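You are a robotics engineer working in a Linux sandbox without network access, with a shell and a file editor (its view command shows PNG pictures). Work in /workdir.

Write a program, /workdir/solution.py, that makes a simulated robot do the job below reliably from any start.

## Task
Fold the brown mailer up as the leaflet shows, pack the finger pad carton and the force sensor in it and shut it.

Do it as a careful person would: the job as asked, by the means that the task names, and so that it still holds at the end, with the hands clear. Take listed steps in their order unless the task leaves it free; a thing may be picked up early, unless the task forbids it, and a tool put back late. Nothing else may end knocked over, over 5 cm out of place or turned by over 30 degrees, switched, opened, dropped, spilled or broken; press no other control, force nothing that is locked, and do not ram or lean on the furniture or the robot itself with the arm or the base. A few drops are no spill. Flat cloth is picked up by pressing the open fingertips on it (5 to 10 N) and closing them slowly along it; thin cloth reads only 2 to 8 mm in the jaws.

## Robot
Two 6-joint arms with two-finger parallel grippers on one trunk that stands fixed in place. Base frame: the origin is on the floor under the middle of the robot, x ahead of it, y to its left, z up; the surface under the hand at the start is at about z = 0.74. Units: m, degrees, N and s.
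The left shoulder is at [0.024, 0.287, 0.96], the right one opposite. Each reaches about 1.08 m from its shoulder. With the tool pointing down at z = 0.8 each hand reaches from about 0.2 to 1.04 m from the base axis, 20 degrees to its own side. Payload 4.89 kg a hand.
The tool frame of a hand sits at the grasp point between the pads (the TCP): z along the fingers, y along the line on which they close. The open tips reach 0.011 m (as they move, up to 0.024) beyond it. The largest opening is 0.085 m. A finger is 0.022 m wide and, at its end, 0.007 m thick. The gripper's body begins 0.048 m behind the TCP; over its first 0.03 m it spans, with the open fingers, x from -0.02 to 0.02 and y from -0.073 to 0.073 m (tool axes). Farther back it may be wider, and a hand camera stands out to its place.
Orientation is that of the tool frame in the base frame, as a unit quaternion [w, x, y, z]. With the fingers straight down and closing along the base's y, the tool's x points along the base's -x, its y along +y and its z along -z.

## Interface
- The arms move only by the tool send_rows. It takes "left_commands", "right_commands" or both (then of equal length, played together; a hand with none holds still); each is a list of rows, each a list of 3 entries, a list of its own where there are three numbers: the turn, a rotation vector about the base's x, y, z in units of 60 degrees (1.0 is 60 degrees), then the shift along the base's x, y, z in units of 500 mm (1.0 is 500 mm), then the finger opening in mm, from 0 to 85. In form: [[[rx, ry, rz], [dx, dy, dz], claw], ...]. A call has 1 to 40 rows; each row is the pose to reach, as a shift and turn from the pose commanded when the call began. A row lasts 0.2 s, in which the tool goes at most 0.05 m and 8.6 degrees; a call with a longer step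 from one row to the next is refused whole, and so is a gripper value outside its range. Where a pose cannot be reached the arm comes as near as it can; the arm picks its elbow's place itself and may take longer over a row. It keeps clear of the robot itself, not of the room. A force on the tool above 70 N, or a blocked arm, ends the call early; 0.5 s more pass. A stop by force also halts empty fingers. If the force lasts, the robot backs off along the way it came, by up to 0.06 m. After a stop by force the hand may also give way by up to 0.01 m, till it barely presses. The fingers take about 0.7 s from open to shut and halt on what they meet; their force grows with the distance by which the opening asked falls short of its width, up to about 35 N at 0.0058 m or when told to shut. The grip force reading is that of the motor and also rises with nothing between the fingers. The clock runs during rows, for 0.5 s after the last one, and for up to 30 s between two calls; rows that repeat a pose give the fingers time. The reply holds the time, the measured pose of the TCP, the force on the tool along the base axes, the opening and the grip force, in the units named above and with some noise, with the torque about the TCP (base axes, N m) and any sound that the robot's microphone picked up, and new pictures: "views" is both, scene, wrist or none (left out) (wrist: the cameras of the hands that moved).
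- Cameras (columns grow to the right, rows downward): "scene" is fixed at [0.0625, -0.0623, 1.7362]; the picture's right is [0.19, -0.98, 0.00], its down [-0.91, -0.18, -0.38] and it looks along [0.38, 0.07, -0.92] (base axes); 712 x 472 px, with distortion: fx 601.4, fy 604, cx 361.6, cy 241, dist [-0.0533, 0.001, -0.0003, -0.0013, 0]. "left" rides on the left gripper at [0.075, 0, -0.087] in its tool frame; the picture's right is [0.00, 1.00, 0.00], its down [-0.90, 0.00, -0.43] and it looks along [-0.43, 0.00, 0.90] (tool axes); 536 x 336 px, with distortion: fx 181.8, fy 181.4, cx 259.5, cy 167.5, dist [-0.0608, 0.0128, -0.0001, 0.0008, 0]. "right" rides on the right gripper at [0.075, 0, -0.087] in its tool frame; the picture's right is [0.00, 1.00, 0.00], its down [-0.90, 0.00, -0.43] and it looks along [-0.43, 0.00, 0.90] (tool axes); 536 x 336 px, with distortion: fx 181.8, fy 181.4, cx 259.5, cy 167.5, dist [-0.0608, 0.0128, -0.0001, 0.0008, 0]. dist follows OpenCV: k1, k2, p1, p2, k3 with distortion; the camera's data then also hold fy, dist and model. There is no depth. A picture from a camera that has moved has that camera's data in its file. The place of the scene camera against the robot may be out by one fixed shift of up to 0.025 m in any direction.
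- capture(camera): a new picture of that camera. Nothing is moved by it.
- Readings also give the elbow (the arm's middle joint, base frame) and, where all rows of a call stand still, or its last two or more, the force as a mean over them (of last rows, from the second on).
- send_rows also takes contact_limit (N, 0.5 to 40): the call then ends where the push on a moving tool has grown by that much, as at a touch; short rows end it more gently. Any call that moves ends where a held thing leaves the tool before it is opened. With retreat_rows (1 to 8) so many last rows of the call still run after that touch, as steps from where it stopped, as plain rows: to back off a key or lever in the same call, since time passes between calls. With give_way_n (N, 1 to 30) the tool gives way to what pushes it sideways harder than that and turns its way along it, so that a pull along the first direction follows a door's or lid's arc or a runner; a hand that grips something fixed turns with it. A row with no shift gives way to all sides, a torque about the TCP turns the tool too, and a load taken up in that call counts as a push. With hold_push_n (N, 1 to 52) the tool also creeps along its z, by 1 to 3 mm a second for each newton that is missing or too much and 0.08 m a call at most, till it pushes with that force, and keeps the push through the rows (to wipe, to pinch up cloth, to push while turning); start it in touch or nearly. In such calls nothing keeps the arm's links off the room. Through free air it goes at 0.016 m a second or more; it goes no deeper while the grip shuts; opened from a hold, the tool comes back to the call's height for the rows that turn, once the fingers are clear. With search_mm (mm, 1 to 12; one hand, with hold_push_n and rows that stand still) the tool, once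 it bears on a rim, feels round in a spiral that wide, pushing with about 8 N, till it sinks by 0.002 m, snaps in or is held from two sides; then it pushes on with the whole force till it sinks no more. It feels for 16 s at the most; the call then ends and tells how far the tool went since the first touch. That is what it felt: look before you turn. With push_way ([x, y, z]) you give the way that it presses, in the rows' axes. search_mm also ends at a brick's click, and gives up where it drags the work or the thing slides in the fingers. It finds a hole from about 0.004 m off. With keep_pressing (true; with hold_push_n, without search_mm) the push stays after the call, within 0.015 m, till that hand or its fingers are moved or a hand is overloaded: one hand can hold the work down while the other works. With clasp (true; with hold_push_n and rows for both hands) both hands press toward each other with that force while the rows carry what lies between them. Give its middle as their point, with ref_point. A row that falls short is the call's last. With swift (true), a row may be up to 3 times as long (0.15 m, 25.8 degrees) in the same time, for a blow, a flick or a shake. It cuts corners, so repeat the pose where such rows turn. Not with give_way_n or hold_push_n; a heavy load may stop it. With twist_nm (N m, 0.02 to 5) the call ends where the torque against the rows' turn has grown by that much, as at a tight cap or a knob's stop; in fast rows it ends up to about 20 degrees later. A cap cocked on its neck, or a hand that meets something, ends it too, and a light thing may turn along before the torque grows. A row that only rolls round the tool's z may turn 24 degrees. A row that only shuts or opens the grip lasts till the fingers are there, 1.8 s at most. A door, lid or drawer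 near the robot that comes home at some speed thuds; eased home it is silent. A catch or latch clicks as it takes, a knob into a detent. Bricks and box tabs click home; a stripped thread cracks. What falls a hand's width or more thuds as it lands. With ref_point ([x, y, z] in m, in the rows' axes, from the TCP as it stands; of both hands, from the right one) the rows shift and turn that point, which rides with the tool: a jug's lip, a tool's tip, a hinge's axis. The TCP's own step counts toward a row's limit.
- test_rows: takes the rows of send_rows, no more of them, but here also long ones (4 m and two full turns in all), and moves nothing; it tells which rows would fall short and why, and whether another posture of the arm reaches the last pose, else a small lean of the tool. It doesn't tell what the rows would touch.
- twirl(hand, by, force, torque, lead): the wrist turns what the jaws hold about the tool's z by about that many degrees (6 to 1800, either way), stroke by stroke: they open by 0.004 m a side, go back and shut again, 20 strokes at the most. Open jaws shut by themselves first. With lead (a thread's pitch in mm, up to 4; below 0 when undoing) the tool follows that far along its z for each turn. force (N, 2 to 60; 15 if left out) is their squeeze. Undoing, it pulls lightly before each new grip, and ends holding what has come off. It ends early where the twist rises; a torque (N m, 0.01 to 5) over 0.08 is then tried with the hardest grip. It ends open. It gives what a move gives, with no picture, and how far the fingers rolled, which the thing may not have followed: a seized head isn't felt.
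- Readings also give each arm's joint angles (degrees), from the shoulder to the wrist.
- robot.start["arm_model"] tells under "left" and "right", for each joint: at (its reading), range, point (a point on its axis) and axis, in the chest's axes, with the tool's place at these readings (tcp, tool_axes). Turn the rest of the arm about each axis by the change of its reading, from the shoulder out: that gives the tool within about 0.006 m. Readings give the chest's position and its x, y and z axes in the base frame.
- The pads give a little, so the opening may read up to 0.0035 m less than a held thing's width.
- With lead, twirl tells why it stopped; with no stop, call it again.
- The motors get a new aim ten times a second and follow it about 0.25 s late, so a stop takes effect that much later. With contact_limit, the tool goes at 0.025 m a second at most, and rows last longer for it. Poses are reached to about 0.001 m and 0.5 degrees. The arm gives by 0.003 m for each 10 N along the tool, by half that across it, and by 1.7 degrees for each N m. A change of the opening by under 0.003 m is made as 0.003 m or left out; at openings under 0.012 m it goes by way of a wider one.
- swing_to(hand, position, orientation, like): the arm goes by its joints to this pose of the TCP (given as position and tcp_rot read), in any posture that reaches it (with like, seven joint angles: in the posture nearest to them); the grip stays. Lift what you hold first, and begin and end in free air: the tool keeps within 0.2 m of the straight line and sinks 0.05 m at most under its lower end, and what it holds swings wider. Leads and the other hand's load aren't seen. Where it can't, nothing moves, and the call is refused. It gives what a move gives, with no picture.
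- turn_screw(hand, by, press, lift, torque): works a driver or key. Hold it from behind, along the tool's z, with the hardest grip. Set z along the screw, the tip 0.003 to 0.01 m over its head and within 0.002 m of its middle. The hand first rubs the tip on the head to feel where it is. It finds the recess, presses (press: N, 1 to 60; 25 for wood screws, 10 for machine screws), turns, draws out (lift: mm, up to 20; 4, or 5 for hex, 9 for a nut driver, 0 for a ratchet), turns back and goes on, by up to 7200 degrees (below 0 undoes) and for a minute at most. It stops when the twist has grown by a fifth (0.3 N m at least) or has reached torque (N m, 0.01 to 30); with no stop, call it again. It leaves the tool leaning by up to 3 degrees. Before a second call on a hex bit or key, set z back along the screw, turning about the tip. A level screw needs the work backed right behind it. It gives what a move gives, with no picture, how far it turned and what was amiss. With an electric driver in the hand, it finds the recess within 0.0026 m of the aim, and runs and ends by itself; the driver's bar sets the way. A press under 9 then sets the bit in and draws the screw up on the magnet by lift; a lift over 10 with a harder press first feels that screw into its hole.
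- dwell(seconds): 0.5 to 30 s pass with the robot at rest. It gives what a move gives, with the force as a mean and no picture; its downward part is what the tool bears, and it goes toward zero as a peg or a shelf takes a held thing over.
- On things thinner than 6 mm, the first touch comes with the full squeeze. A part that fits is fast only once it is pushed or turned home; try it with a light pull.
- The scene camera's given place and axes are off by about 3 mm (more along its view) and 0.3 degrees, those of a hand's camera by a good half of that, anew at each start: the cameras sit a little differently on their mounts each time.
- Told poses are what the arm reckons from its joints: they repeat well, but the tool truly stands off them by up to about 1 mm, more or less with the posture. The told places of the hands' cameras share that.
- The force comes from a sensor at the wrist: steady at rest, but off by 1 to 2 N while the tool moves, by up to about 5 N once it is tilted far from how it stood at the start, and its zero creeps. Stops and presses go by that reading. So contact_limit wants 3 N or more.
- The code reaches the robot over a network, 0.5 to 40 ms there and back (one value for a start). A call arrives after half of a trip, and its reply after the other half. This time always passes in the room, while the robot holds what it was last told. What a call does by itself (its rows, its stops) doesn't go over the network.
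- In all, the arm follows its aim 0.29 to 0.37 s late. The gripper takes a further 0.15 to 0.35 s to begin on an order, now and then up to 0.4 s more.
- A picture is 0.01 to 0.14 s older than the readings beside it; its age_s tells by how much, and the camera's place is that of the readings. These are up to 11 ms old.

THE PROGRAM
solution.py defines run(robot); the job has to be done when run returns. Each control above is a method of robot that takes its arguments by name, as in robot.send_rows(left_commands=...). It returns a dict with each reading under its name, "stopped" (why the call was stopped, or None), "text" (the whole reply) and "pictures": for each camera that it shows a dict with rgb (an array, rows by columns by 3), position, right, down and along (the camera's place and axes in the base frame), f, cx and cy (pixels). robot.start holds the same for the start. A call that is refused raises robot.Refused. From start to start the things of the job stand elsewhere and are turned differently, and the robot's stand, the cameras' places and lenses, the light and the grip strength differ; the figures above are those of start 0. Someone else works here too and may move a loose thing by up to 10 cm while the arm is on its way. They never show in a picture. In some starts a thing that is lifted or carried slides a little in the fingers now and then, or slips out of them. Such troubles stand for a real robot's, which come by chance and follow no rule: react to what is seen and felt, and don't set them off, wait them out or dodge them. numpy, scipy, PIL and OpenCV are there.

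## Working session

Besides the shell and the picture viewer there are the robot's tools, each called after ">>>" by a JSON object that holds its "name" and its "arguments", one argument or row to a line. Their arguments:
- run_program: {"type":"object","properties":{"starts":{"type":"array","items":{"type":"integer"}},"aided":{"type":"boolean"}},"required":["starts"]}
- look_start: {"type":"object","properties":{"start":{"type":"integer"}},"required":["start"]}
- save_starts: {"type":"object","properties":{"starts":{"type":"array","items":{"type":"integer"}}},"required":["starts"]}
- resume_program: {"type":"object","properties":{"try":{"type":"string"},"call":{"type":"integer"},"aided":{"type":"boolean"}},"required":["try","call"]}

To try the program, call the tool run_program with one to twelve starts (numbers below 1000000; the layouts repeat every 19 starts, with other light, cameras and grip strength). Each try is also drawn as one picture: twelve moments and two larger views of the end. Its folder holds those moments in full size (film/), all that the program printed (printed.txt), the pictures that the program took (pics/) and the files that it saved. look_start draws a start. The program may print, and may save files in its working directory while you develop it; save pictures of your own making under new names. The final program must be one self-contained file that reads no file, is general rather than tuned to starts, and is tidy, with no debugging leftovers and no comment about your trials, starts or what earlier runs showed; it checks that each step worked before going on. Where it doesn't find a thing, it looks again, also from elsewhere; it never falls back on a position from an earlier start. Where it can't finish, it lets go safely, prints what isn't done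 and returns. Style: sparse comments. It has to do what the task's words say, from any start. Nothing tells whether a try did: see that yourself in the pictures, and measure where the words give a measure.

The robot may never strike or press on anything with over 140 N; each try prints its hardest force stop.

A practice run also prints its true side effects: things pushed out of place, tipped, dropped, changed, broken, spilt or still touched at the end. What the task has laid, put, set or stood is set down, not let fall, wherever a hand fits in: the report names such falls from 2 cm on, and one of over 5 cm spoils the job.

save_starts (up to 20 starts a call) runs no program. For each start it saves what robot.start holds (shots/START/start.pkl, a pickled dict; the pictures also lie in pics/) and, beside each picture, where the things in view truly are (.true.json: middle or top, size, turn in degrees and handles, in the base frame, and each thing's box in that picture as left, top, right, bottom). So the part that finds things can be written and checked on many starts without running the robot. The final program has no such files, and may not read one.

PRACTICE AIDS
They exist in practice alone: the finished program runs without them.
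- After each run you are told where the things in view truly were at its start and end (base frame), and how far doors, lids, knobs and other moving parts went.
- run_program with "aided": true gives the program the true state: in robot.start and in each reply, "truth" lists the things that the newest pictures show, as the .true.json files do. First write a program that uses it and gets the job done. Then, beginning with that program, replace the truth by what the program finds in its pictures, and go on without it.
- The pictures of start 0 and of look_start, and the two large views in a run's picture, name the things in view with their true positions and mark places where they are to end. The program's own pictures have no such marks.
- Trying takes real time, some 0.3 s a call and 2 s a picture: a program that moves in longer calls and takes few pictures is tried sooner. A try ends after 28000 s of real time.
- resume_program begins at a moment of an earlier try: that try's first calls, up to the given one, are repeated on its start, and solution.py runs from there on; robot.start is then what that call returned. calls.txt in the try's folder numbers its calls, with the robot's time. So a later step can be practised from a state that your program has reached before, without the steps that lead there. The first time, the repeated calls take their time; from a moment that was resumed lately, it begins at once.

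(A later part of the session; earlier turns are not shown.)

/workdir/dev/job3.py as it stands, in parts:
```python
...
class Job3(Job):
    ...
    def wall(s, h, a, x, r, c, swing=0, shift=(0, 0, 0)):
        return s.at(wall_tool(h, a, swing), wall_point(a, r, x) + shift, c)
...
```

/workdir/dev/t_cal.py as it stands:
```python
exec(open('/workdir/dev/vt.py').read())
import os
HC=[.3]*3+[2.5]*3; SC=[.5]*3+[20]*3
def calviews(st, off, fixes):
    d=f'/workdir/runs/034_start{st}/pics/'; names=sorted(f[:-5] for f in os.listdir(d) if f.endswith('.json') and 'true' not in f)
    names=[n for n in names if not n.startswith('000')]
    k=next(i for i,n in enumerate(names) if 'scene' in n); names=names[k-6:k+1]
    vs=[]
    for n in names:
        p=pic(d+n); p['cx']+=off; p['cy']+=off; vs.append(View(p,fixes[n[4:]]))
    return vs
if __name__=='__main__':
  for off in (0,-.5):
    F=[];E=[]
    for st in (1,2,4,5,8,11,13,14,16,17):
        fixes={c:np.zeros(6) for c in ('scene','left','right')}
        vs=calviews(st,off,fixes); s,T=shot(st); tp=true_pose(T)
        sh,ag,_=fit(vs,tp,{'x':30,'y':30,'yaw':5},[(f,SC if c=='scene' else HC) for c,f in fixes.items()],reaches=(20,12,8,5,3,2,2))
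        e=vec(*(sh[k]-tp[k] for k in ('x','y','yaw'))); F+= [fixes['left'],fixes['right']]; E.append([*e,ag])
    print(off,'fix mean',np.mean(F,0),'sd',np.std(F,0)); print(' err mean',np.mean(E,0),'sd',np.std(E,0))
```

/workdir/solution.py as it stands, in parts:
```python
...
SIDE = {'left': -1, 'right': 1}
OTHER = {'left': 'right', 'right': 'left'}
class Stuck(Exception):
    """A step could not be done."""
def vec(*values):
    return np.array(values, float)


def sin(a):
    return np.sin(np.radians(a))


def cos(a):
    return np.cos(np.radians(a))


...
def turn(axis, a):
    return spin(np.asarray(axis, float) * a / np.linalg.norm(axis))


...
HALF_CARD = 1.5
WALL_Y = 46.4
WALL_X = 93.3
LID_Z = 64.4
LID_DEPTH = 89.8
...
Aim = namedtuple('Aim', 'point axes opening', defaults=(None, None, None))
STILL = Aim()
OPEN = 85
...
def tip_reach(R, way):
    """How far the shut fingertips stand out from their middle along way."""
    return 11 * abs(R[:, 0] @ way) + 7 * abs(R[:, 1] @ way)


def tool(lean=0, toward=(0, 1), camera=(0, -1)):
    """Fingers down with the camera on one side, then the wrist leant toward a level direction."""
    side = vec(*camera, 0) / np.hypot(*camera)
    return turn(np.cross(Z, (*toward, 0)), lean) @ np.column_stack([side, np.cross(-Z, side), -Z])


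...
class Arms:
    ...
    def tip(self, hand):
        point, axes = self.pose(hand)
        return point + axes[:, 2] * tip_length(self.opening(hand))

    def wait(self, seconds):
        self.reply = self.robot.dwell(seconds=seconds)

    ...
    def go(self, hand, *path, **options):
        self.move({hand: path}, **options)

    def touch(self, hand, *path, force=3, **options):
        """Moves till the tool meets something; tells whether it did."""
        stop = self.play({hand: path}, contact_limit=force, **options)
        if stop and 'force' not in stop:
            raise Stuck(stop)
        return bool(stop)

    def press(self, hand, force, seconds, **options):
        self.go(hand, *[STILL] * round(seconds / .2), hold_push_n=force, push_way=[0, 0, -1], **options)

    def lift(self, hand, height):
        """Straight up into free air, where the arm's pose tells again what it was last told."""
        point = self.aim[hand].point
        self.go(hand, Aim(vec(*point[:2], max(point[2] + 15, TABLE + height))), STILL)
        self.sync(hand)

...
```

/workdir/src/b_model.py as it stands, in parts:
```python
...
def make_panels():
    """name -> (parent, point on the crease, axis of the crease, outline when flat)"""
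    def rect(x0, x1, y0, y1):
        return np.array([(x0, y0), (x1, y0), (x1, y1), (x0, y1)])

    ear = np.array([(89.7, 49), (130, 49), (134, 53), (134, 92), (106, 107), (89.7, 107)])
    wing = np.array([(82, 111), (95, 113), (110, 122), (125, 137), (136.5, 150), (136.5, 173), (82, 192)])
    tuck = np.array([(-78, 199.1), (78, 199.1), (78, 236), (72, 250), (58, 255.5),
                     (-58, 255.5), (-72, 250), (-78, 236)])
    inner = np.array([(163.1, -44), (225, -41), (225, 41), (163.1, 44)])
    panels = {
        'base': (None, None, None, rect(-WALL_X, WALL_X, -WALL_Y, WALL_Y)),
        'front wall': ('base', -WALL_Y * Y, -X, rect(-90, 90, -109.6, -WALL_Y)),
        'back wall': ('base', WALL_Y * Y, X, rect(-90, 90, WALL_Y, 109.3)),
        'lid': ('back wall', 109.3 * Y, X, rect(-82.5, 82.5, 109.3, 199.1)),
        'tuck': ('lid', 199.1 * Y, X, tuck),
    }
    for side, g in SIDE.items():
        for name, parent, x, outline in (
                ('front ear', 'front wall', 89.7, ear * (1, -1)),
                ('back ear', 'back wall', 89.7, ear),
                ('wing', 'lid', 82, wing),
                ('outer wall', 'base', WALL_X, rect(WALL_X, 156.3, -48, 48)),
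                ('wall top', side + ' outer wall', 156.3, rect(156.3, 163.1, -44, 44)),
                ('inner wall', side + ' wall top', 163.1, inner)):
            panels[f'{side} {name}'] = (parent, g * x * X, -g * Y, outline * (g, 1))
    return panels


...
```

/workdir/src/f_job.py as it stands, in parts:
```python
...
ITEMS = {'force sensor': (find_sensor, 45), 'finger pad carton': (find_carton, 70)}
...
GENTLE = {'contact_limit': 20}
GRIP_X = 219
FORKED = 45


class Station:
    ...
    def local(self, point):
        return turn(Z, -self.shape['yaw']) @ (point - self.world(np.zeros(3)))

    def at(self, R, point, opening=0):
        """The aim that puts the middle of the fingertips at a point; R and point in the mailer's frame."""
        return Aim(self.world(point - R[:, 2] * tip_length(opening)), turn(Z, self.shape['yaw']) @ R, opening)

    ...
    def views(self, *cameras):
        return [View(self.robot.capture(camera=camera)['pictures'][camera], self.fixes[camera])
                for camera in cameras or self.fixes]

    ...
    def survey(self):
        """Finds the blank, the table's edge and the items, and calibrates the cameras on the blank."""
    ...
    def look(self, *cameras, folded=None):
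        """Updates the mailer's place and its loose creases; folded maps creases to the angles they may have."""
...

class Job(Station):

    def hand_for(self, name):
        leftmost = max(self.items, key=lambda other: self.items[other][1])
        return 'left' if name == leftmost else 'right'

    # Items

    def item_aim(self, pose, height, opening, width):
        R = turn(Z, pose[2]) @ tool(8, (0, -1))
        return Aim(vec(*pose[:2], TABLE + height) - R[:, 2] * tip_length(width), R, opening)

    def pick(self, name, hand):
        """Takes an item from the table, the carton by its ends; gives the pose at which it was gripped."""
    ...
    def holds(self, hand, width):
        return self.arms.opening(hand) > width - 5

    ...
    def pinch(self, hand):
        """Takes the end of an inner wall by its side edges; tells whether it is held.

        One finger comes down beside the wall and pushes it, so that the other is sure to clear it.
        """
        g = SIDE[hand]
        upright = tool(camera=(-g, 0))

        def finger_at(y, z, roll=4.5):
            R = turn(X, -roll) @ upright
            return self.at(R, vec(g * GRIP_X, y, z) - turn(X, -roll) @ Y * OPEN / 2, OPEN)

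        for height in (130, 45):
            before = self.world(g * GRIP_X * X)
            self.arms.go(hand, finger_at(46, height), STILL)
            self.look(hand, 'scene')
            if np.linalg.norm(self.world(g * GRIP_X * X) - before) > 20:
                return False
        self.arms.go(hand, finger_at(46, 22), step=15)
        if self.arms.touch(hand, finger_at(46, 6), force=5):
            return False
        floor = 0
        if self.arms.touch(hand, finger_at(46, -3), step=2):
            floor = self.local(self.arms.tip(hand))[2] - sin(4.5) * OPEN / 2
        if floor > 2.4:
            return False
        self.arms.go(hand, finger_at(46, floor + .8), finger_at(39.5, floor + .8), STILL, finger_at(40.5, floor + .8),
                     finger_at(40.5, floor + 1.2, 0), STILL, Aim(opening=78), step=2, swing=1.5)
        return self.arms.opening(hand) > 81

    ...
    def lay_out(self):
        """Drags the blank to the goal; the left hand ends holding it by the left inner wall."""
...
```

View /workdir/v/a.png

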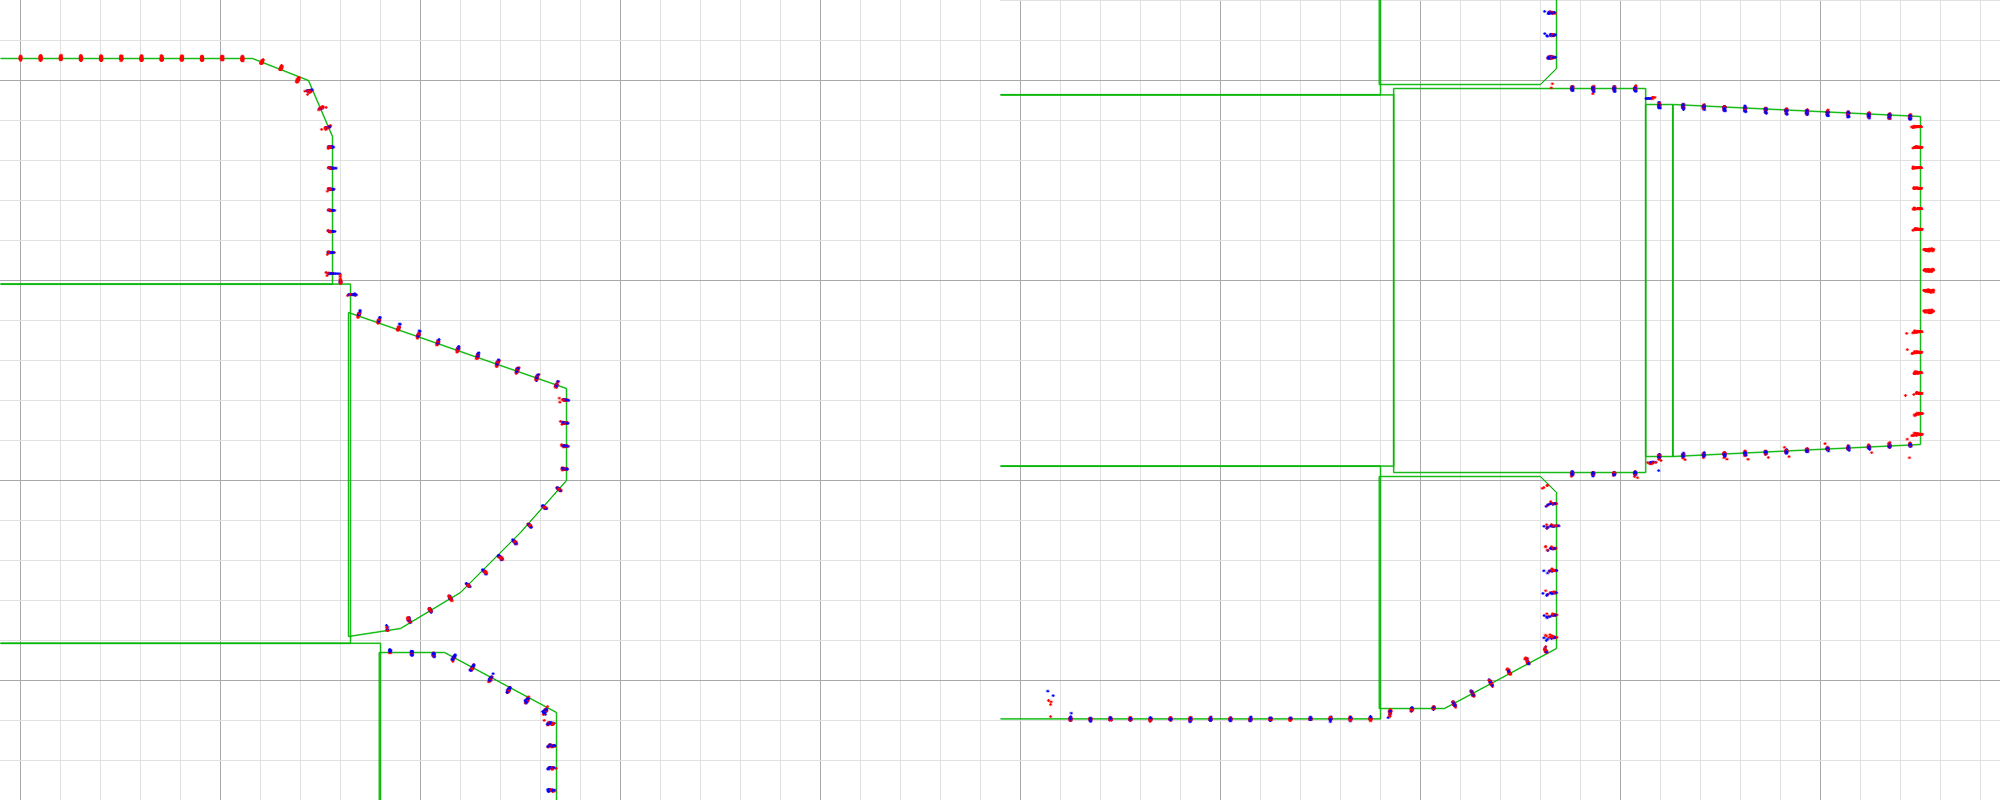

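```bash
cd /workdir; python3 - <<'E'
p='src/b_model.py'; s=open(p).read()
s=s.replace("[(89.7, 49), (130, 49), (134, 53), (134, 92), (106, 107), (89.7, 107)]","[(89.7, 49), (129, 49), (132.8, 53), (132.8, 92), (106, 107.2), (89.7, 107.2)]")
s=s.replace("[(163.1, -44), (225, -41), (225, 41), (163.1, 44)]","[(163.1, -43.8), (224.2, -40.9), (224.2, 40.9), (163.1, 43.8)]")
s=s.replace("[(82, 111), (95, 113), (110, 122), (125, 137), (136.5, 150), (136.5, 173), (82, 192)]","[(82, 111), (95, 113.5), (110, 122), (125, 137), (136.3, 150), (136.3, 173), (82, 192.5)]")
s=s.replace("(78, 236), (72, 250), (58, 255.5),\n                     (-58, 255.5), (-72, 250), (-78, 236)","(78, 236), (71.5, 249.5), (58, 255.5),\n                     (-58, 255.5), (-71.5, 249.5), (-78, 236)")
open(p,'w').write(s)
E
sed -i 's/for off in (0,-.5):/for off in (0,):/' dev/t_cal.py; python3 dev/t_cal.py; cat dev/mock.py; sed -n 1,200p dev/model.py | head -150
```

```text
0 fix mean [ 0.02 -0.03  0.01 -0.26  0.7   0.05] sd [0.1  0.14 0.21 1.29 1.1  1.97]
 err mean [-0.4  -0.21 -0.01  0.79] sd [0.6  0.5  0.21 0.04]
"offline dry run: checks every row for clearance against the expected panel angles (s.ang)"
import sys; sys.path.insert(0, '/workdir/dev')
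import model as M, inspect
from model import *
class Mock:
    class Refused(Exception): pass
    def __init__(m, lim=6):
        m.lim = lim; m.q = {h: q0(h) for h in ('left', 'right')}; m.P = {}; m.quiet = False
        for h in m.q:
            p, R, _, _ = fk(h, m.q[h]); m.P[h] = (p, R, 85.)
        m.start = m.reply()
    def reply(m, stopped=None):
        r = dict(stopped=stopped, text='', pictures={}, t=0)
        for h, (p, R, c) in m.P.items():
            r.update({h + '_position': p, h + '_tcp_rot': R2quat(R), h + '_opening': c / 1000, h + '_contact_force': [0, 0, 0], h + '_wrist_torque': [0, 0, 0], h + '_gripper_force': 0})
        return r
    def dwell(m, seconds): return m.reply()
    def send_rows(m, left_commands=None, right_commands=None, views=None, **kw):
        rows = {h: v for h, v in (('left', left_commands), ('right', right_commands)) if v}
        P0 = dict(m.P); worst = {}; stop = None; F = m.job.F; S = solids(F, m.job.ang)
        for k in getattr(m.job, 'moving', '').split(): S.pop(k, None)
        def note(k, v, lim, w=''):
            if v < lim and (k not in worst or v < worst[k][0]): worst[k] = (round(v), w)
        n = len(next(iter(rows.values())))
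        for i in range(n):
            for h, v in rows.items():
                t, d, c = v[i]; pose = (P0[h][0] + A(d) * .5, Rot.from_rotvec(np.radians(A(t) * 60)).as_matrix() @ P0[h][1], c)
                if 'hold_push_n' in kw or 'contact_limit' in kw:
                    low = min(x[:, 2].min() for x in gworld(F, pose).values())
                    if 'hold_push_n' in kw and low < 12: pose = (pose[0] - [0, 0, (low - 3) / 1000], *pose[1:])
                    elif low < 0 and kw.get('contact_limit', 99) < 6: pose = (pose[0] - [0, 0, low / 1000], *pose[1:]); stop = 'the force on the tool changed'
                m.P[h] = pose
            if m.quiet or (i % 2 and i < n - 1):
                for h in rows: m.q[h], e = ik(h, *m.P[h][:2], m.q[h])
                continue
            G = {h: gworld(F, m.P[h]) for h in m.P}
            for h in rows:
                m.q[h], e = ik(h, *m.P[h][:2], m.q[h]); q = m.q[h]; L = qlim(h); C = caps(h, q); a = h[0].upper() + ' '
                note(a + 'IK', -e * 1000, -1); mg = np.minimum(q - L[:, 0], L[:, 1] - q); note(a + 'limit', mg.min(), 10, 'j%d' % (mg.argmin() + 1))
                note(a + 'sing', abs(np.sin(np.radians(q[4]))) * 57, 15)
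                note(a + 'low', (min(min(x[2], y[2]) - r for x, y, r in C[4:]) - .74) * 1000, 30)
                note(a + 'leaf', min(min((F.inv(x) - [0, 270, 0]) @ A([0, -.81, .59]) for x in (u, w)) - r * 1000 for u, w, r in C[3:]), 25)
                note(a + 'body', min(min(np.hypot(max(x[0] - .14, 0), max(x[2] - .80, 0)) for x in (u, w)) - r for u, w, r in C[4:]) * 1000, 60)
                note(a + 'own', min(segd(u, w, c, d) - r - s for u, w, r in C[5:] for c, d, s in C[:3]) * 1000, 30)
                for k, (part, d) in near(G[h], S, m.lim).items(): note(a + k, d, m.lim, f'{part}@{i}')
            C = {h: caps(h, m.q[h]) for h in m.P}
            note('arms', min(segd(a, b, c, d) - r - s for a, b, r in C['left'] for c, d, s in C['right']) * 1000, 35, f'@{i}')
            for k, (part, d) in near(G['left'], G['right'], 25).items(): note('hands', d, 25, f'{part}/{k}@{i}')
            if stop: break
        if worst:
            fr = [f for f in inspect.stack() if f.function.startswith('s_')]
            print(f'{fr[0].function}:{fr[0].lineno - fr[0].frame.f_code.co_firstlineno}' if fr else '', f'n={n}', '; '.join(f'{k} {v}{" " + w if w else ""}' for k, (v, w) in worst.items()))
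        return m.reply(stop)
def load(*files, x0=.42, ang={}):
    g = {}
    for f in ('lib0', 'job1') + files: exec(compile(open(f'/workdir/dev/{f}.py').read(), f, 'exec'), g)
    m = Mock(); s = g['Job3'](m); m.job = s; s.F = Frame((x0, 0), -90); s.ang = dict(ang)
    s.look = lambda *a, **k: None; s.info = lambda *a: None
    m.quiet = True; s.go(left=[s.home('left')], right=[s.home('right')]); m.quiet = False
    return g, s
import numpy as np, cv2, pickle, sys, os
sys.path.insert(0, os.path.dirname(__file__))
from lib0 import *
from vis0 import project
from scipy.spatial import ConvexHull
ARM = pickle.load(open('/workdir/shots/0/start.pkl', 'rb'))['arm_model']
CH = A([0, 0, .96]); J = [0, 1, 3, 4, 5, 6]
def fk(h, q):
    m = ARM[h]; R = np.eye(3); t = np.zeros(3); pts = []; axs = []
    for k, j in enumerate(J):
        p = A(m['point'][j]) + CH; a = A(m['axis'][j])
        pts.append(R @ p + t); axs.append(R @ a)
        Rj = rot(a, q[k] - m['at'][j])
        t = R @ (p - Rj @ p) + t; R = R @ Rj
    T = A(m['tool_axes']).T
    u, _, v = np.linalg.svd(T); T = u @ v
    return R @ (A(m['tcp']) + CH) + t, R @ T, A(pts), A(axs)
def q0(h): return A([ARM[h]['at'][j] for j in J])
def qlim(h): return A([ARM[h]['range'][j] for j in J])
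def ik(h, p, R, q):
    q = A(q, float)
    for it in range(60):
        p1, R1, pts, axs = fk(h, q)
        e = np.r_[p - p1, Rot.from_matrix(R @ R1.T).as_rotvec() * .3]
        if np.linalg.norm(e) < 1e-5: break
        Jm = np.vstack([np.cross(axs, p1 - pts).T, axs.T * .3])
        dq = np.degrees(np.linalg.solve(Jm.T @ Jm + 1e-5 * np.eye(6), Jm.T @ e))
        q += dq * min(1, 12 / np.abs(dq).max())
    return q, np.linalg.norm(e)
def box(x, y, z): return A([[a, b, c] for a in x for b in y for c in z], float)
def prism(yz, w): return A([[s * w, y, z] for y, z in yz for s in (-1, 1)], float)
def link(a, b, r, w):
    return prism([(p[0] + r * np.cos(t), p[1] + r * np.sin(t)) for p in (a, b) for t in np.arange(8) * np.pi / 4], w)
def cyl(r, z0, z1): return A([[r * np.cos(t), r * np.sin(t), z] for t in np.arange(12) * np.pi / 6 for z in (z0, z1)])
def gripper(c):
    "convex parts, tool frame, mm"
    h = c / 2; t = tiplen(c); out = {}
    for s, n in ((1, '+'), (-1, '-')):
        M = A([1, s, 1])
        out['pad' + n] = prism([(h, t), (h + 7, t), (h + 10, t - 10), (h + 13, t - 37.5), (h, t - 37.5)], 11) * M
        out['fol' + n] = link((h + 8, t - 42), (h + 25, t - 51), 6, 13.5) * M
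        out['out' + n] = link((h + 25, t - 51), (h + 19.6, t - 98), 6.5, 13.5) * M
        out['inn' + n] = np.vstack([link((h + 7.8, t - 44.6), (12.7, -76.6), 6, 14), link((12.7, -76.6), (12.7, -76.6), 6, 19.5)]) * M
        out['kn' + n] = link((h + 19.6, t - 98), (30.6, -83), 7, 10) * M
    out['palm'] = prism([(-20, -48.5), (20, -48.5), (40, -78), (-40, -78)], 20)
    out['base'] = np.vstack([cyl(37.5, -85, -142), cyl(28, -68, -69)])
    out['cam'] = (box((-21, 21), (-21, 21), (-23, 0)) @ ry(-25.5).T) + [75, 0, -87]
    out['arm'] = box((30, 75), (-8, 8), (-125, -105))
    out['w3'] = cyl(40, -142, -200)
    return out
def caps(h, q):
    p, R, P, X = fk(h, q)
    sh = P[1] ; el = P[2]; a = X[1] * (1 if (P[1] - P[0]) @ X[1] > 0 else -1)
    w1, w2 = P[3], P[4]; w3 = p - R[:, 2] * .242
    u = (w3 - w2) / np.linalg.norm(w3 - w2)
    return [(P[0] - [0, 0, .16], P[0], .065), (P[0], sh, .065), (sh, el + a * .13, .058), (el + a * .15, el - a * .03, .058), (el, w1, .045),
            (w1 - a * .04, w2, .045), (w2 - u * .055, w3, .045), (w3 - R[:, 2] * .055, p - R[:, 2] * .145, .045)]
HALF = dict(
    ear=[(89.7, 49), (130, 49), (134, 53), (134, 92), (106, 107), (89.7, 107)],
    wing=[(82, 111), (95, 113), (110, 122), (125, 137), (136.5, 150), (136.5, 173), (82, 192)])
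def panels(a):
    "name -> (polygon xy, R, t) mid-plane in mailer frame, mm"
    out = {}
    def add(n, poly, parent, pivot, axis):
        R0, t0 = out[parent][1:] if parent else (np.eye(3), A([0, 0, 1.5]))
        Rj = rot(axis, a.get(n, 0)); pv = A([*pivot, 0.])
        out[n] = (A(poly, float), R0 @ Rj, t0 + R0 @ (pv - Rj @ pv))
    rect = lambda x0, x1, y0, y1: [(x0, y0), (x1, y0), (x1, y1), (x0, y1)]
    add('base', rect(-93.3, 93.3, -46.4, 46.4), None, (0, 0), (1, 0, 0))
    add('fw', rect(-90, 90, -109.6, -46.4), 'base', (0, -46.4), (-1, 0, 0))
    add('bw', rect(-90, 90, 46.4, 109.3), 'base', (0, 46.4), (1, 0, 0))
    add('l', rect(-82.5, 82.5, 109.3, 199.1), 'bw', (0, 109.3), (1, 0, 0))
    add('tf', [(-78, 199.1), (78, 199.1), (78, 236), (72, 250), (58, 255.5), (-58, 255.5), (-72, 250), (-78, 236)], 'l', (0, 199.1), (1, 0, 0))
    for s, n in ((1, 'r'), (-1, 'l')):
        ax = (0, -s, 0)
        add(n + 'fe', A(HALF['ear']) * [s, -1], 'fw', (s * 89.7, 0), ax)
        add(n + 'be', A(HALF['ear']) * [s, 1], 'bw', (s * 89.7, 0), ax)
        add(n + 'lw', A(HALF['wing']) * [s, 1], 'l', (s * 82, 0), ax)
        add(n + 'ow', A(rect(93.3, 156.3, -48, 48)) * [s, 1], 'base', (s * 93.3, 0), ax)
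        add(n + 'wt', A(rect(156.3, 163.1, -44, 44)) * [s, 1], n + 'ow', (s * 156.3, 0), ax)
        add(n + 'iw', A([(163.1, -44), (225, -41), (225, 41), (163.1, 44)]) * [s, 1], n + 'wt', (s * 163.1, 0), ax)
    return out
def slab(pn): 
    poly, R, t = pn
    return A([[x, y, z] for x, y in poly for z in (-1.5, 1.5)]) @ R.T + t
def cdist(P, Q):
    "signed distance of convex sets (approx outside)"
    D = (P[:, None] - Q[None]).reshape(-1, 3)
    return ConvexHull(D, qhull_options='QJ').equations[:, 3].max()
def segd(a, b, c, d):
    t = np.linspace(0, 1, 14)[:, None]
    return np.linalg.norm((a + (b - a) * t)[:, None] - (c + (d - c) * t)[None], axis=2).min()
def gworld(F, pose):
    p, R, c = pose
    return {n: (v @ R.T + (p - F.c) * 1000) @ F.R for n, v in gripper(c).items()}
def near(G, S, lim):
    out = {}
    for n, v in G.items():
        for m, w in S.items():
            gap = np.maximum(v.min(0) - w.max(0), w.min(0) - v.max(0)).max()
            if gap > lim: continue
            d = cdist(v, w)
            if d < lim and (m not in out or d < out[m][1]): out[m] = (n, round(d))
    return out
def solids(F, ang, edge=None):
    S = {n: slab(p) for n, p in panels(ang).items()}
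    S['table'] = box((-600, 600), (-145, 600), (-30, 0))
    S['leaflet'] = A([[x, y, z] for x in (-400, 400) for y, z in ((285, 0), (478, 265), (500, 0))], float)
    return S
QS = {}
def check(F, poses, ang, lim=4, tag='', pr=True):
    S = solids(F, ang); res = []; C = {}; G = {}
    for h, pose in poses.items():
        q, e = ik(h, pose[0], pose[1], QS.get(h, q0(h))); QS[h] = q
        L = qlim(h); mg = np.minimum(q - L[:, 0], L[:, 1] - q)
        G[h] = gworld(F, pose); C[h] = caps(h, q)
        low = min(min(a[2], b[2]) - r for a, b, r in C[h][4:]) - .74
        lf = min(min((F.inv(x) - [0, 285, 0]) @ A([0, -.81, .59]) for x in (a, b)) - r * 1000 for a, b, r in C[h][3:])
        body = min(min(np.hypot(max(x[0] - .14, 0), max(x[2] - .80, 0)) for x in (a, b)) - r for a, b, r in C[h][4:])
        own = min(segd(a, b, c, d) - r - s for a, b, r in C[h][5:] for c, d, s in C[h][:3])
        res.append(f"{h[0]}: q={q.round().astype(int).tolist()}" + (' IKFAIL' if e > 1e-3 else '') + (f' LIM{mg.min():.0f}' if mg.min() < 8 else '') + (f' low{low*1000:.0f}' if low < .03 else '') + (f' leaf{lf:.0f}' if lf < 30 else '') + (f' body{body*1000:.0f}' if body < .05 else '') + (f' own{own*1000:.0f}' if own < .04 else '') + ' ' + ' '.join(f'{m}:{n}{d:+d}' for m, (n, d) in near(G[h], S, lim).items()))
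    if len(poses) == 2:
        d = min(segd(a, b, c, d) - r - s for a, b, r in C['left'] for c, d, s in C['right'])
        g = near(G['left'], G['right'], 40)
        res.append(f"arms {d*1000:.0f} " + (str(min(((v[1], v[0], k) for k, v in g.items()))) if g else ''))
    if pr: print(tag, ' | '.join(res))
    return G, C
def render(F, poses, ang, view=(-60, 25), scale=1.1, centre=(0, 20, 70), size=(520, 420)):
    az, el = np.radians(view)
    d = A([np.cos(az) * np.cos(el), np.sin(az) * np.cos(el), np.sin(el)]); r = np.cross([0, 0, 1], d); r /= np.linalg.norm(r); u = np.cross(d, r)
    items = [(slab(p), (110, 160, 205)) for p in panels(ang).values()]
    for h, pose in poses.items():
        items += [(v, (170, 110, 90) if h == 'left' else (100, 150, 100)) for v in gworld(F, pose).values()]
    im = np.full((size[1], size[0], 3), 255, np.uint8); zb = np.full((size[1], size[0]), -1e9)
    Y, X = np.mgrid[:size[1], :size[0]]
    for v, col in items:
        w = v - centre; S = np.c_[w @ r * scale + size[0] / 2, -w @ u * scale + size[1] / 2, w @ d * scale]
        H = ConvexHull(S, qhull_options='QJ')
        for sx, eq in zip(H.simplices, H.equations):
            if eq[2] < 1e-3: continue
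            m = np.zeros(zb.shape, np.uint8); cv2.fillConvexPoly(m, (S[sx, :2] * 16).astype(np.int32), 1, shift=4)
            ys, xs = np.nonzero(m)
            z = np.clip(-(eq[0] * xs + eq[1] * ys + eq[3]) / eq[2], S[sx, 2].min(), S[sx, 2].max()); k = z > zb[ys, xs]
            zb[ys[k], xs[k]] = z[k]; im[ys[k], xs[k]] = A(col) * (.75 + .4 * eq[:3] @ A([.35, -.7, .6]))
    return im
```

```bash
cd /workdir; python3 - <<'E'
p='src/f_job.py'; s=open(p).read()
s=s.replace("""        self.arms.go(hand, finger_at(46, floor + .8), finger_at(39.5, floor + .8), STILL, finger_at(40.5, floor + .8),
                     finger_at(40.5, floor + 1.2, 0), STILL, Aim(opening=78), step=2, swing=1.5)
""","""        self.arms.go(hand, finger_at(46, floor + .9), finger_at(39.8, floor + .9), finger_at(39, floor + 1.3, 0),
                     STILL, Aim(opening=78), step=2, swing=1.5)
""")
s=s.replace("class Job(Station):\n","class Handler(Station):\n    \"\"\"Moves the items and the flat blank about the table.\"\"\"\n")
s=s.replace("FORKED = 45\n","")
s=s.rstrip()+"\n\n\n"
open(p,'w').write(s)
E
cat > src/g_fold.py <<'E'
class Job(Handler):
    """The folds in the leaflet's order. Card springs back, so most creases are overfolded and held a while."""

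    def behind(self, R, pivot, flat, inward, r, angle):
        """Shut fingertips on the outside of a flap, r from its crease; flat and inward hold at angle 0."""
        normal = inward * cos(angle) - flat * sin(angle)
        point = pivot + r * (flat * cos(angle) + inward * sin(angle))
        return self.at(R, point - normal * (HALF_CARD + tip_reach(R, normal)))

    def expect(self, crease, low, high=180):
        if not low <= self.angle(crease) <= high:
            raise Stuck(f'the {crease} stands at {self.angle(crease):.0f} degrees')

    def press_at(self, hand, R, x, y, z, force, opening=0):
        """Comes down on a spot and keeps pressing on it."""
        self.arms.go(hand, self.at(R, vec(x, y, z + 25), opening))
        self.arms.go(hand, self.at(R, vec(x, y, z + 3 + tip_reach(R, Z)), opening), **GENTLE)
        self.arms.press(hand, force, 2.6, keep_pressing=True)
        if abs(self.local(self.arms.tip(hand))[2] - z) > 9:
            raise Stuck('the fingers did not bear on the card')

    # The front wall, which then serves as a handle

    def wall_aim(self, hand, angle, opening=0, r=36, rise=0, swing=22):
        g = SIDE[hand]
        R = turn(X, 90 - angle) @ turn(Y, g * swing) @ tool(camera=(g, 0))
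        aim = self.at(R, vec(g * 28, -WALL_Y - r * cos(angle), HALF_CARD + r * sin(angle) + rise))
        return aim._replace(opening=opening)

    def check_grip(self, hand):
        if not 1 < self.arms.opening(hand) < 5:
            raise Stuck(f'the {hand} hand does not hold the card')

    def grip_front(self, hand, swing=22):
        angle = self.angle('front wall')
        self.arms.go(hand, *(self.wall_aim(hand, angle, 35, r, swing=swing) for r in (120, 75)))
        self.arms.go(hand, self.wall_aim(hand, angle, 35, swing=swing), **GENTLE)
        self.arms.go(hand, Aim(opening=0), STILL)
        self.check_grip(hand)

    def hold_front(self, hand):
        self.grip_front(hand)
        self.arms.go(hand, self.wall_aim(hand, 88), STILL)

    def free_front(self, hand, angle, swing=22):
        self.arms.go(hand, self.wall_aim(hand, angle, swing=swing), STILL, Aim(opening=35), STILL,
                     self.wall_aim(hand, angle, 35, 120, swing=swing), step=25)
        self.shape['front wall'] = angle

    def fork_front(self):
        """The left hand lifts the blank so that the right one can get a finger under the front wall."""
        arms = self.arms
        self.lay_out()
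        held = arms.aim['left'].point

        def fork(angle, opening):
            return self.wall_aim('right', angle, opening, 43, swing=0)

        def shifted_fork(*shift):
            aim = fork(45, 60)
            return aim._replace(point=aim.point + turn(Z, self.shape['yaw']) @ shift)

        arms.go('right', shifted_fork(100, -30, 170), shifted_fork(60, -50, 110))
        arms.go('left', Aim(held + 80 * Z), step=15)
        arms.go('right', shifted_fork(0, -50, 10))
        if arms.opening('left') < 81:
            raise Stuck('the blank slipped from the left hand')
        arms.go('right', shifted_fork(0, 0, 5), **GENTLE)
        arms.go('left', Aim(held + 15 * Z), step=15)
        arms.go('right', *(fork(45, opening) for opening in range(50, -1, -10)), STILL, STILL)
        arms.go('left', Aim(held), STILL, Aim(opening=OPEN), STILL, step=15)
        arms.lift('left', 100)
        self.rest('left')
        self.check_grip('right')
        arms.go('right', *(fork(a, 0) for a in (*range(50, 116, 5), *range(110, 59, -10))), STILL, Aim(opening=35),
                STILL, self.wall_aim('right', 60, 35, 100, swing=0))
        self.loose['front wall'] = 5
        self.look(folded={'front wall': range(0, 100, 5)})

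    def fold_front(self):
        if self.angle('front wall') < 35:
            self.fork_front()
            self.expect('front wall', 35)
        self.grip_front('right', swing=0)
        start = self.angle('front wall')
        self.arms.go('right', *(self.wall_aim('right', a, swing=0) for a in np.linspace(start, 140, 18)))
        self.arms.wait(6)
        self.arms.go('right', *(self.wall_aim('right', a, swing=0) for a in np.linspace(135, 88, 7)))
        self.free_front('right', 82, swing=0)
        self.rest('right')
        self.look(folded={'front wall': range(0, 100, 5)})
        self.expect('front wall', 72)

    # The back wall, raised by the lid with the left fingers as a bar

    def bar_aim(self, angle, x=-55, slack=0):
        R = tool(np.interp(angle, [85, 130], [62, 30]), (-1, 0), (1, 0))
        normal = vec(0, -sin(angle), cos(angle))
        return self.behind(R, vec(x, WALL_Y, HALF_CARD) - normal * (slack + 30 * max(-R[:, 2] @ normal, 0)),
                           Y, Z, 180, angle)

    def sweep_bar(self, start, peak, seconds, end):
        self.arms.go('left', *(self.bar_aim(a) for a in np.arange(start, peak, 4)), self.bar_aim(peak))
        self.arms.wait(seconds)
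        self.arms.go('left', *(self.bar_aim(a) for a in np.arange(peak, end, -7)), self.bar_aim(end))

    def raise_back(self):
        """The right hand tips the blank up to let the bar under the tuck flap, then holds the base down."""
        arms, bar, rest = self.arms, tool(62, (-1, 0), (1, 0)), self.angle('front wall')

        def tipped(by):
            return self.wall_aim('right', rest - by, rise=.7 * by, swing=0)

        arms.go('left', self.at(bar, vec(-200, 200, 120)))
        self.grip_front('right', swing=0)
        arms.go('right', *map(tipped, range(5, 36, 5)))
        self.check_grip('right')
        arms.go('left', self.at(bar, vec(-110, 226, 30)))
        arms.go('left', self.at(bar, vec(-90, 226, 15)), self.at(bar, vec(-55, 226, 15)), **GENTLE)
        arms.go('right', *map(tipped, range(30, 4, -5)), STILL, Aim(opening=30), STILL,
                self.wall_aim('right', rest - 5, 30, 90, swing=0))
        arms.go('right', self.at(tool(12, (.5, -1)), vec(35, 0, 110)))
        self.press_at('right', tool(12, (.5, -1)), 35, 0, 3, 20)
        self.sweep_bar(14, 94, 4, 45)
        arms.lift('right', 130)
        self.shape['back wall'] = 50

    def fold_back(self):
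        self.loose.update({'back wall': 5, 'lid': 2, 'tuck': 2})
        if self.angle('back wall') < 30:
            self.raise_back()
        else:
            self.arms.go('left', *(self.bar_aim(self.angle('back wall') - 10, x, 10) for x in (-200, -55)))
        self.arms.go('right', self.at(tool(camera=(1, 0)), vec(190, 0, 130), 70))
        self.press_at('right', tool(camera=(1, 0)), 190, 0, 3, 25, 70)
        self.sweep_bar(self.angle('back wall'), 147, 6, 70)
        self.arms.go('left', self.bar_aim(70, -170, 6), self.at(tool(45, (-1, 0), (1, 0)), vec(-220, 40, 200)))
        self.arms.lift('right', 130)
        self.rest()
        self.look(folded={'back wall': range(0, 100, 4)})
        self.expect('back wall', 70)

    # The ears

    def fold_ear(self, hand, end):
        g, e = SIDE[hand], -1 if end == 'front' else 1
        skew, lean, offset = (.22, 48, .7) if end == 'front' else (-.1, 58, 3)
        bar = tool(lean, (g, skew), (-g, -skew))

        def push(angle):
            return self.behind(bar, vec(g * 89.7, e * (WALL_Y + offset), 22), g * X, -e * Y, 30, angle)

        self.arms.go(hand, *(self.at(bar, vec(g * x, e * y, z))
                             for x, y, z in ((170, 0, 100), (156, 40, 30), (150, 72, 26))), push(-30))
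        self.arms.go(hand, *map(push, range(-15, 162, 8)), **GENTLE)
        self.arms.wait(5)
        self.arms.go(hand, *map(push, range(150, 69, -16)), self.at(bar, vec(g * 150, e * 15, 35)))
        self.shape[f'{hand} {end} ear'] = 85

    def fold_ears(self, hand):
        self.hold_front(OTHER[hand])
        for end in ('front', 'back'):
            self.fold_ear(hand, end)
        self.arms.lift(hand, 100)
        self.free_front(OTHER[hand], 84)
        self.rest()
        self.look()

    # The side walls, rolled over the ears

    def roll_side(self, hand):
        arms, g, holder = self.arms, SIDE[hand], OTHER[hand]

        def tips(x, z, lean=0, opening=0):
            return self.at(tool(lean, (g, 0)), vec(g * x, 0, z), opening)

        def astride(inner, outer, z):
            return tips((inner + outer) / 2, z, 0, outer - inner)

        self.hold_front(holder)
        arms.go(hand, tips(260, 70, 48), tips(250, 9, 48))
        arms.go(holder, self.wall_aim(holder, 74, rise=20), self.wall_aim(holder, 72, rise=52), step=15)
        self.check_grip(holder)
        arms.go(hand, tips(207, 9, 48), **GENTLE)
        arms.go(holder, self.wall_aim(holder, 76, rise=12), self.wall_aim(holder, 88), step=15)
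        arms.go(hand, *(tips(x, z, 48) for x, z in ((205, 20), (200, 32), (194, 44), (186, 57))),
                *(self.behind(tool(np.interp(a, [50, 90], [48, 35]), (g, 0)), vec(g * WALL_X, 0, HALF_CARD), g * X, Z,
                              np.interp(a, [14, 60], [115, 105]), a) for a in range(38, 91, 6)), **GENTLE)
        arms.go(hand, *(self.behind(tool(np.interp(a, [0, 80], [35, 0]), (g, 0)), vec(g * (93 - a / 45), 0, LID_Z),
                                    Z, -g * X, 42, a) for a in range(0, 89, 8)), **GENTLE)
        arms.go(hand, *(astride(49, 49 + opening, 69) for opening in (15, 30, 45, 60)))
        arms.go(hand, *(astride(*p) for p in ((49, 109, 60), (50, 108, 50), (53, 106, 40), (58, 103, 32),
                                              (64, 100, 26))), step=5)
        for inner, outer in ((72, 97), (78, 96), (83, 95), (90, 90)):
            arms.go(hand, astride(inner, outer, 24), STILL, STILL)
        squeezed = arms.opening(hand)
        arms.go(hand, Aim(opening=30), STILL, tips(90, 85, 0, 30))
        for crease in ('outer wall', 'wall top', 'inner wall'):
            self.shape[f'{hand} {crease}'] = 90
        if self.angle('back wall') < 85:
            self.push_upright(hand)
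        arms.go(hand, tips(88, 85, 10))
        arms.go(hand, tips(88, 72, 10), **GENTLE)
        arms.press(hand, 20, 2.4)
        arms.lift(hand, 130)
        self.free_front(holder, 88)
        self.rest()
        self.look()

    def push_upright(self, hand):
        """Stands the back wall up, so that its ear slips down under the wall top."""
        g = SIDE[hand]
        bar = tool(62, (g, .35), (-g, -.35))

        def push(angle, x=75):
            return self.behind(bar, vec(g * x, WALL_Y, HALF_CARD), Y, Z, 42, angle)

        self.arms.go(hand, self.at(tool(20, (g, 0)), vec(g * 190, -5, 120)), self.at(bar, vec(g * 190, 50, 70)),
                     push(55, 160), push(55))
        self.arms.go(hand, *map(push, range(60, 93, 4)), contact_limit=30)
        self.arms.go(hand, push(70), push(70, 160), self.at(bar, vec(g * 190, 50, 70)),
                     self.at(tool(20, (g, 0)), vec(g * 170, -5, 120)))
        self.shape['back wall'] = 88

    # Packing

    def pack(self, name):
        arms, hand, width = self.arms, self.hand_for(name), ITEMS[name][1]
        g = SIDE[hand]
        level = tool(8, (0, -1))
        x, lean = (34, 14) if width > 50 else (46, 20)
        leant = turn(Y, -g * lean) @ level

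        def carry(R, x, y, z):
            return self.at(R, vec(g * x, y, z), width)._replace(opening=None)

        pose = self.pick(name, hand)
        arms.go(hand, self.item_aim(pose, 100, None, width), carry(level, 190, -10, 100), carry(leant, x, 3, 100))
        if not self.holds(hand, width):
            raise Stuck(f'the {name} slipped from the hand')
        arms.go(hand, carry(leant, x, 3, 28), **GENTLE)
        arms.touch(hand, carry(leant, x, 3, 5))
        point, axes, _ = arms.aim[hand]
        arms.go(hand, Aim(opening=width + 7), STILL, Aim(point - 100 * axes[:, 2]), step=25)
        self.views(hand)
        self.rest(hand)
        self.look()

    # The lid

    def fold_tuck(self):
        arms, side, R = self.arms, tool(76, (-1, 0), (1, 0)), tool(14, (1, -.6))

        def hold(x, z):
            return self.at(side, vec(-x, WALL_Y, z), 36)

        def push(angle):
            return self.behind(R, vec(-35, WALL_Y, LID_Z + LID_DEPTH), Z, -Y, 38, angle)

        arms.go('left', self.at(tool(45, (-1, 0), (1, 0)), vec(-200, WALL_Y, 150), 36), hold(160, 105))
        arms.go('left', hold(100, 87), hold(70, 78), contact_limit=10)
        arms.go('left', Aim(opening=0), STILL)
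        self.check_grip('left')
        arms.go('right', self.at(R, vec(150, 40, 240)), self.at(R, vec(-35, 78, 240)), push(-25))
        arms.go('right', *map(push, np.linspace(-15, 100, 16)), **GENTLE)
        arms.go('right', *map(push, np.linspace(90, 35, 7)), self.at(R, vec(150, 40, 230)))
        arms.go('left', Aim(opening=36), STILL, hold(165, 105),
                self.at(tool(45, (-1, 0), (1, 0)), vec(-200, WALL_Y, 150), 36), step=25)
        self.rest()
        self.look(folded={'tuck': range(0, 100, 5)})
        self.expect('tuck', 30)

    def pin(self, hand):
        """Holds the box down by the top of a side wall."""
        g = SIDE[hand]
        R = tool(12, (g, -.5), (g, 0))
        self.arms.go(hand, self.at(tool(20, (g, 0)), vec(g * 190, -10, 140)), self.at(R, vec(g * 150, -8, 120)))
        self.press_at(hand, R, g * 100, -8, LID_Z + HALF_CARD, 30)

    def unpin(self, hand):
        self.arms.lift(hand, 130)
        self.arms.go(hand, self.at(tool(20, (SIDE[hand], 0)), vec(SIDE[hand] * 200, 0, 150)))

    def fold_wing(self, hand):
        """One finger pushes the wing round while the other stays behind the lid."""
        g, wing = SIDE[hand], f'{hand} wing'
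        R = tool(68, (g, 0), (-g, 0))

        def pads(x, front, rear, z=106):
            return self.at(R, vec(g * x, (front + rear) / 2, z), rear - front)

        def push(angle):
            r = np.interp(angle, [20, 70], [45, 36])
            x = 82 + r * cos(angle) + HALF_CARD * sin(angle) + 4 * min(1, angle / 90)
            front = WALL_Y - r * sin(angle) + HALF_CARD * cos(angle) + np.interp(angle, [83, 97], [7, 0])
            return pads(x, front, max(front, 49) if angle > 40 else front)

        self.pin(OTHER[hand])
        self.arms.go(hand, pads(175, 72, 72, 130), pads(127, 72, 72))
        self.arms.go(hand, *map(push, np.linspace(0, 160, 24)), **GENTLE)
        self.arms.wait(5)
        self.arms.go(hand, *map(push, np.linspace(150, 85, 7)), pads(140, 8, 52, 125), pads(190, 8, 52, 150))
        self.unpin(OTHER[hand])
        self.rest()
        self.loose[wing] = 5
        self.look(folded={wing: range(0, 120, 5)})
        self.expect(wing, 80)

    def shut_lid(self):
        """The open fingers sit astride the crease of the tuck flap and steer it in behind the front wall."""
        arms, R, opening = self.arms, tool(5, (1, 0), (1, 0)), 46

        def astride(angle, *shift):
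            bend = np.interp(angle, [0, 30, 55, 68, 80], [100, 108, 118, 118, 100])
            lid, tuck = np.tan(np.radians([angle, 180 - angle - bend]))
            room = opening - (angle > 20) * HALF_CARD * (1 / cos(angle) + 1 / abs(cos(angle + bend)))
            drop = room / (lid + tuck)
            point = vec(0, WALL_Y - LID_DEPTH * sin(angle) + drop * lid + HALF_CARD / cos(angle) - opening / 2,
                        LID_Z + LID_DEPTH * cos(angle) - drop)
            return self.at(R, point + (shift or 0), opening)

        def on_lid(angle, r):
            return self.at(R, vec(0, WALL_Y - r * sin(angle) - opening / 2, LID_Z + r * cos(angle) + HALF_CARD), opening)

        self.pin('left')
        arms.go('right', self.at(tool(20, (1, 0)), vec(190, 15, 210), opening), self.at(R, vec(150, 25, 215), opening),
                astride(0, 0, 10, 60))
        arms.go('right', astride(0, 0, 6, 0), **GENTLE)
        arms.go('right', *map(astride, range(0, 49, 4)), **GENTLE)
        arms.go('right', *map(astride, range(50, 73, 2)), **GENTLE)
        arms.go('right', *(on_lid(*p) for p in ((74, 52), (76, 62), (78, 70), (82, 74), (87, 76))), **GENTLE)
        for force in (6, 12):
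            arms.press('right', force, 2.4)
        arms.wait(5)
        arms.lift('right', 170)
        self.unpin('left')
        self.rest()
        self.shape.update({'tuck': 88, 'lid': 90})
        self.look(folded={'lid': range(0, 96, 3)})
        self.expect('lid', 86)


E
cat > dev/r1.py <<'E'
STEPS = [('fold_front',), ('fold_back',), ('fold_ears', 'left'), ('fold_ears', 'right'), ('roll_side', 'right'), ('roll_side', 'left'), ('pack', 'force sensor'), ('pack', 'finger pad carton'), ('fold_tuck',), ('fold_wing', 'left'), ('fold_wing', 'right'), ('shut_lid',)]
def run(robot):
    J = Job(robot)
    try:
        J.survey()
        for s in STEPS: getattr(J, s[0])(*s[1:])
        print('done', J.robot.t)
    except Stuck as e: print('stuck', e)
E
grep -n -B3 -A22 "def s_up\|def s_push\|62, (1" runs/024_start7/solution.py | tail -40
```

```text
292-def s_t1(s):
293-    h = 'right'
294-    # push the back wall upright with a bar from the right, behind it
295:    B = tool(62, (1, .35), (-1, -.35))
296-    def bar(a, r=42, x=75):
297-        n = A([0, -sind(a), cosd(a)])
298-        return s.at(B, back_point(a, r, x, 1.5 + reach(B, n)))
299-    s.moving = ''
300-    s.one(h, [s.at(B, (200, 100, 100)), s.at(B, (150, 100, 45)), bar(60, x=120), bar(60)])
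301-    s.moving = 'bw l tf rbe lbe llw rlw'
302-    for a in (76, 82, 88, 92):
303-        s.one(h, [bar(a)] * 3); s.info('bar', h); s.look(('left',), '', False)
304-    s.one(h, [bar(60)] * 3); s.look(('left',), 'free', False)
305-    s.ang['bw'] = 85; s.moving = ''
306-    s.one(h, [bar(60, x=150), s.at(B, (200, 60, 130))])
307-    R = tool(10, (1, 0))
308-    s.one(h, [s.at(R, (89, 0, 120), 0), s.at(R, (89, 0, 72), 0)])
309-    for n in (5, 10, 20):
310-        s.one(h, [(None, None)] * 8, hold_push_n=n, push_way=[0, 0, -1]); s.info('top', h); s.look(('left',), '', False)
311-        print(s.last['text'][-400:])
312-    s.one(h, [s.up(h, 120)]); s.one(h, [s.home(h)]); s.look(('left', 'scene'), 'free', False)
313-    s_letgo(s, 'left'); s.look(('left', 'scene'), 'letgo', False)
314-def run(robot):
315-    s = Job3(robot); s.ang = dict(fw=88); s.F = Frame((.415, -.001), -90); s.claw['left'] = 0
316-    s_t1(s)
```

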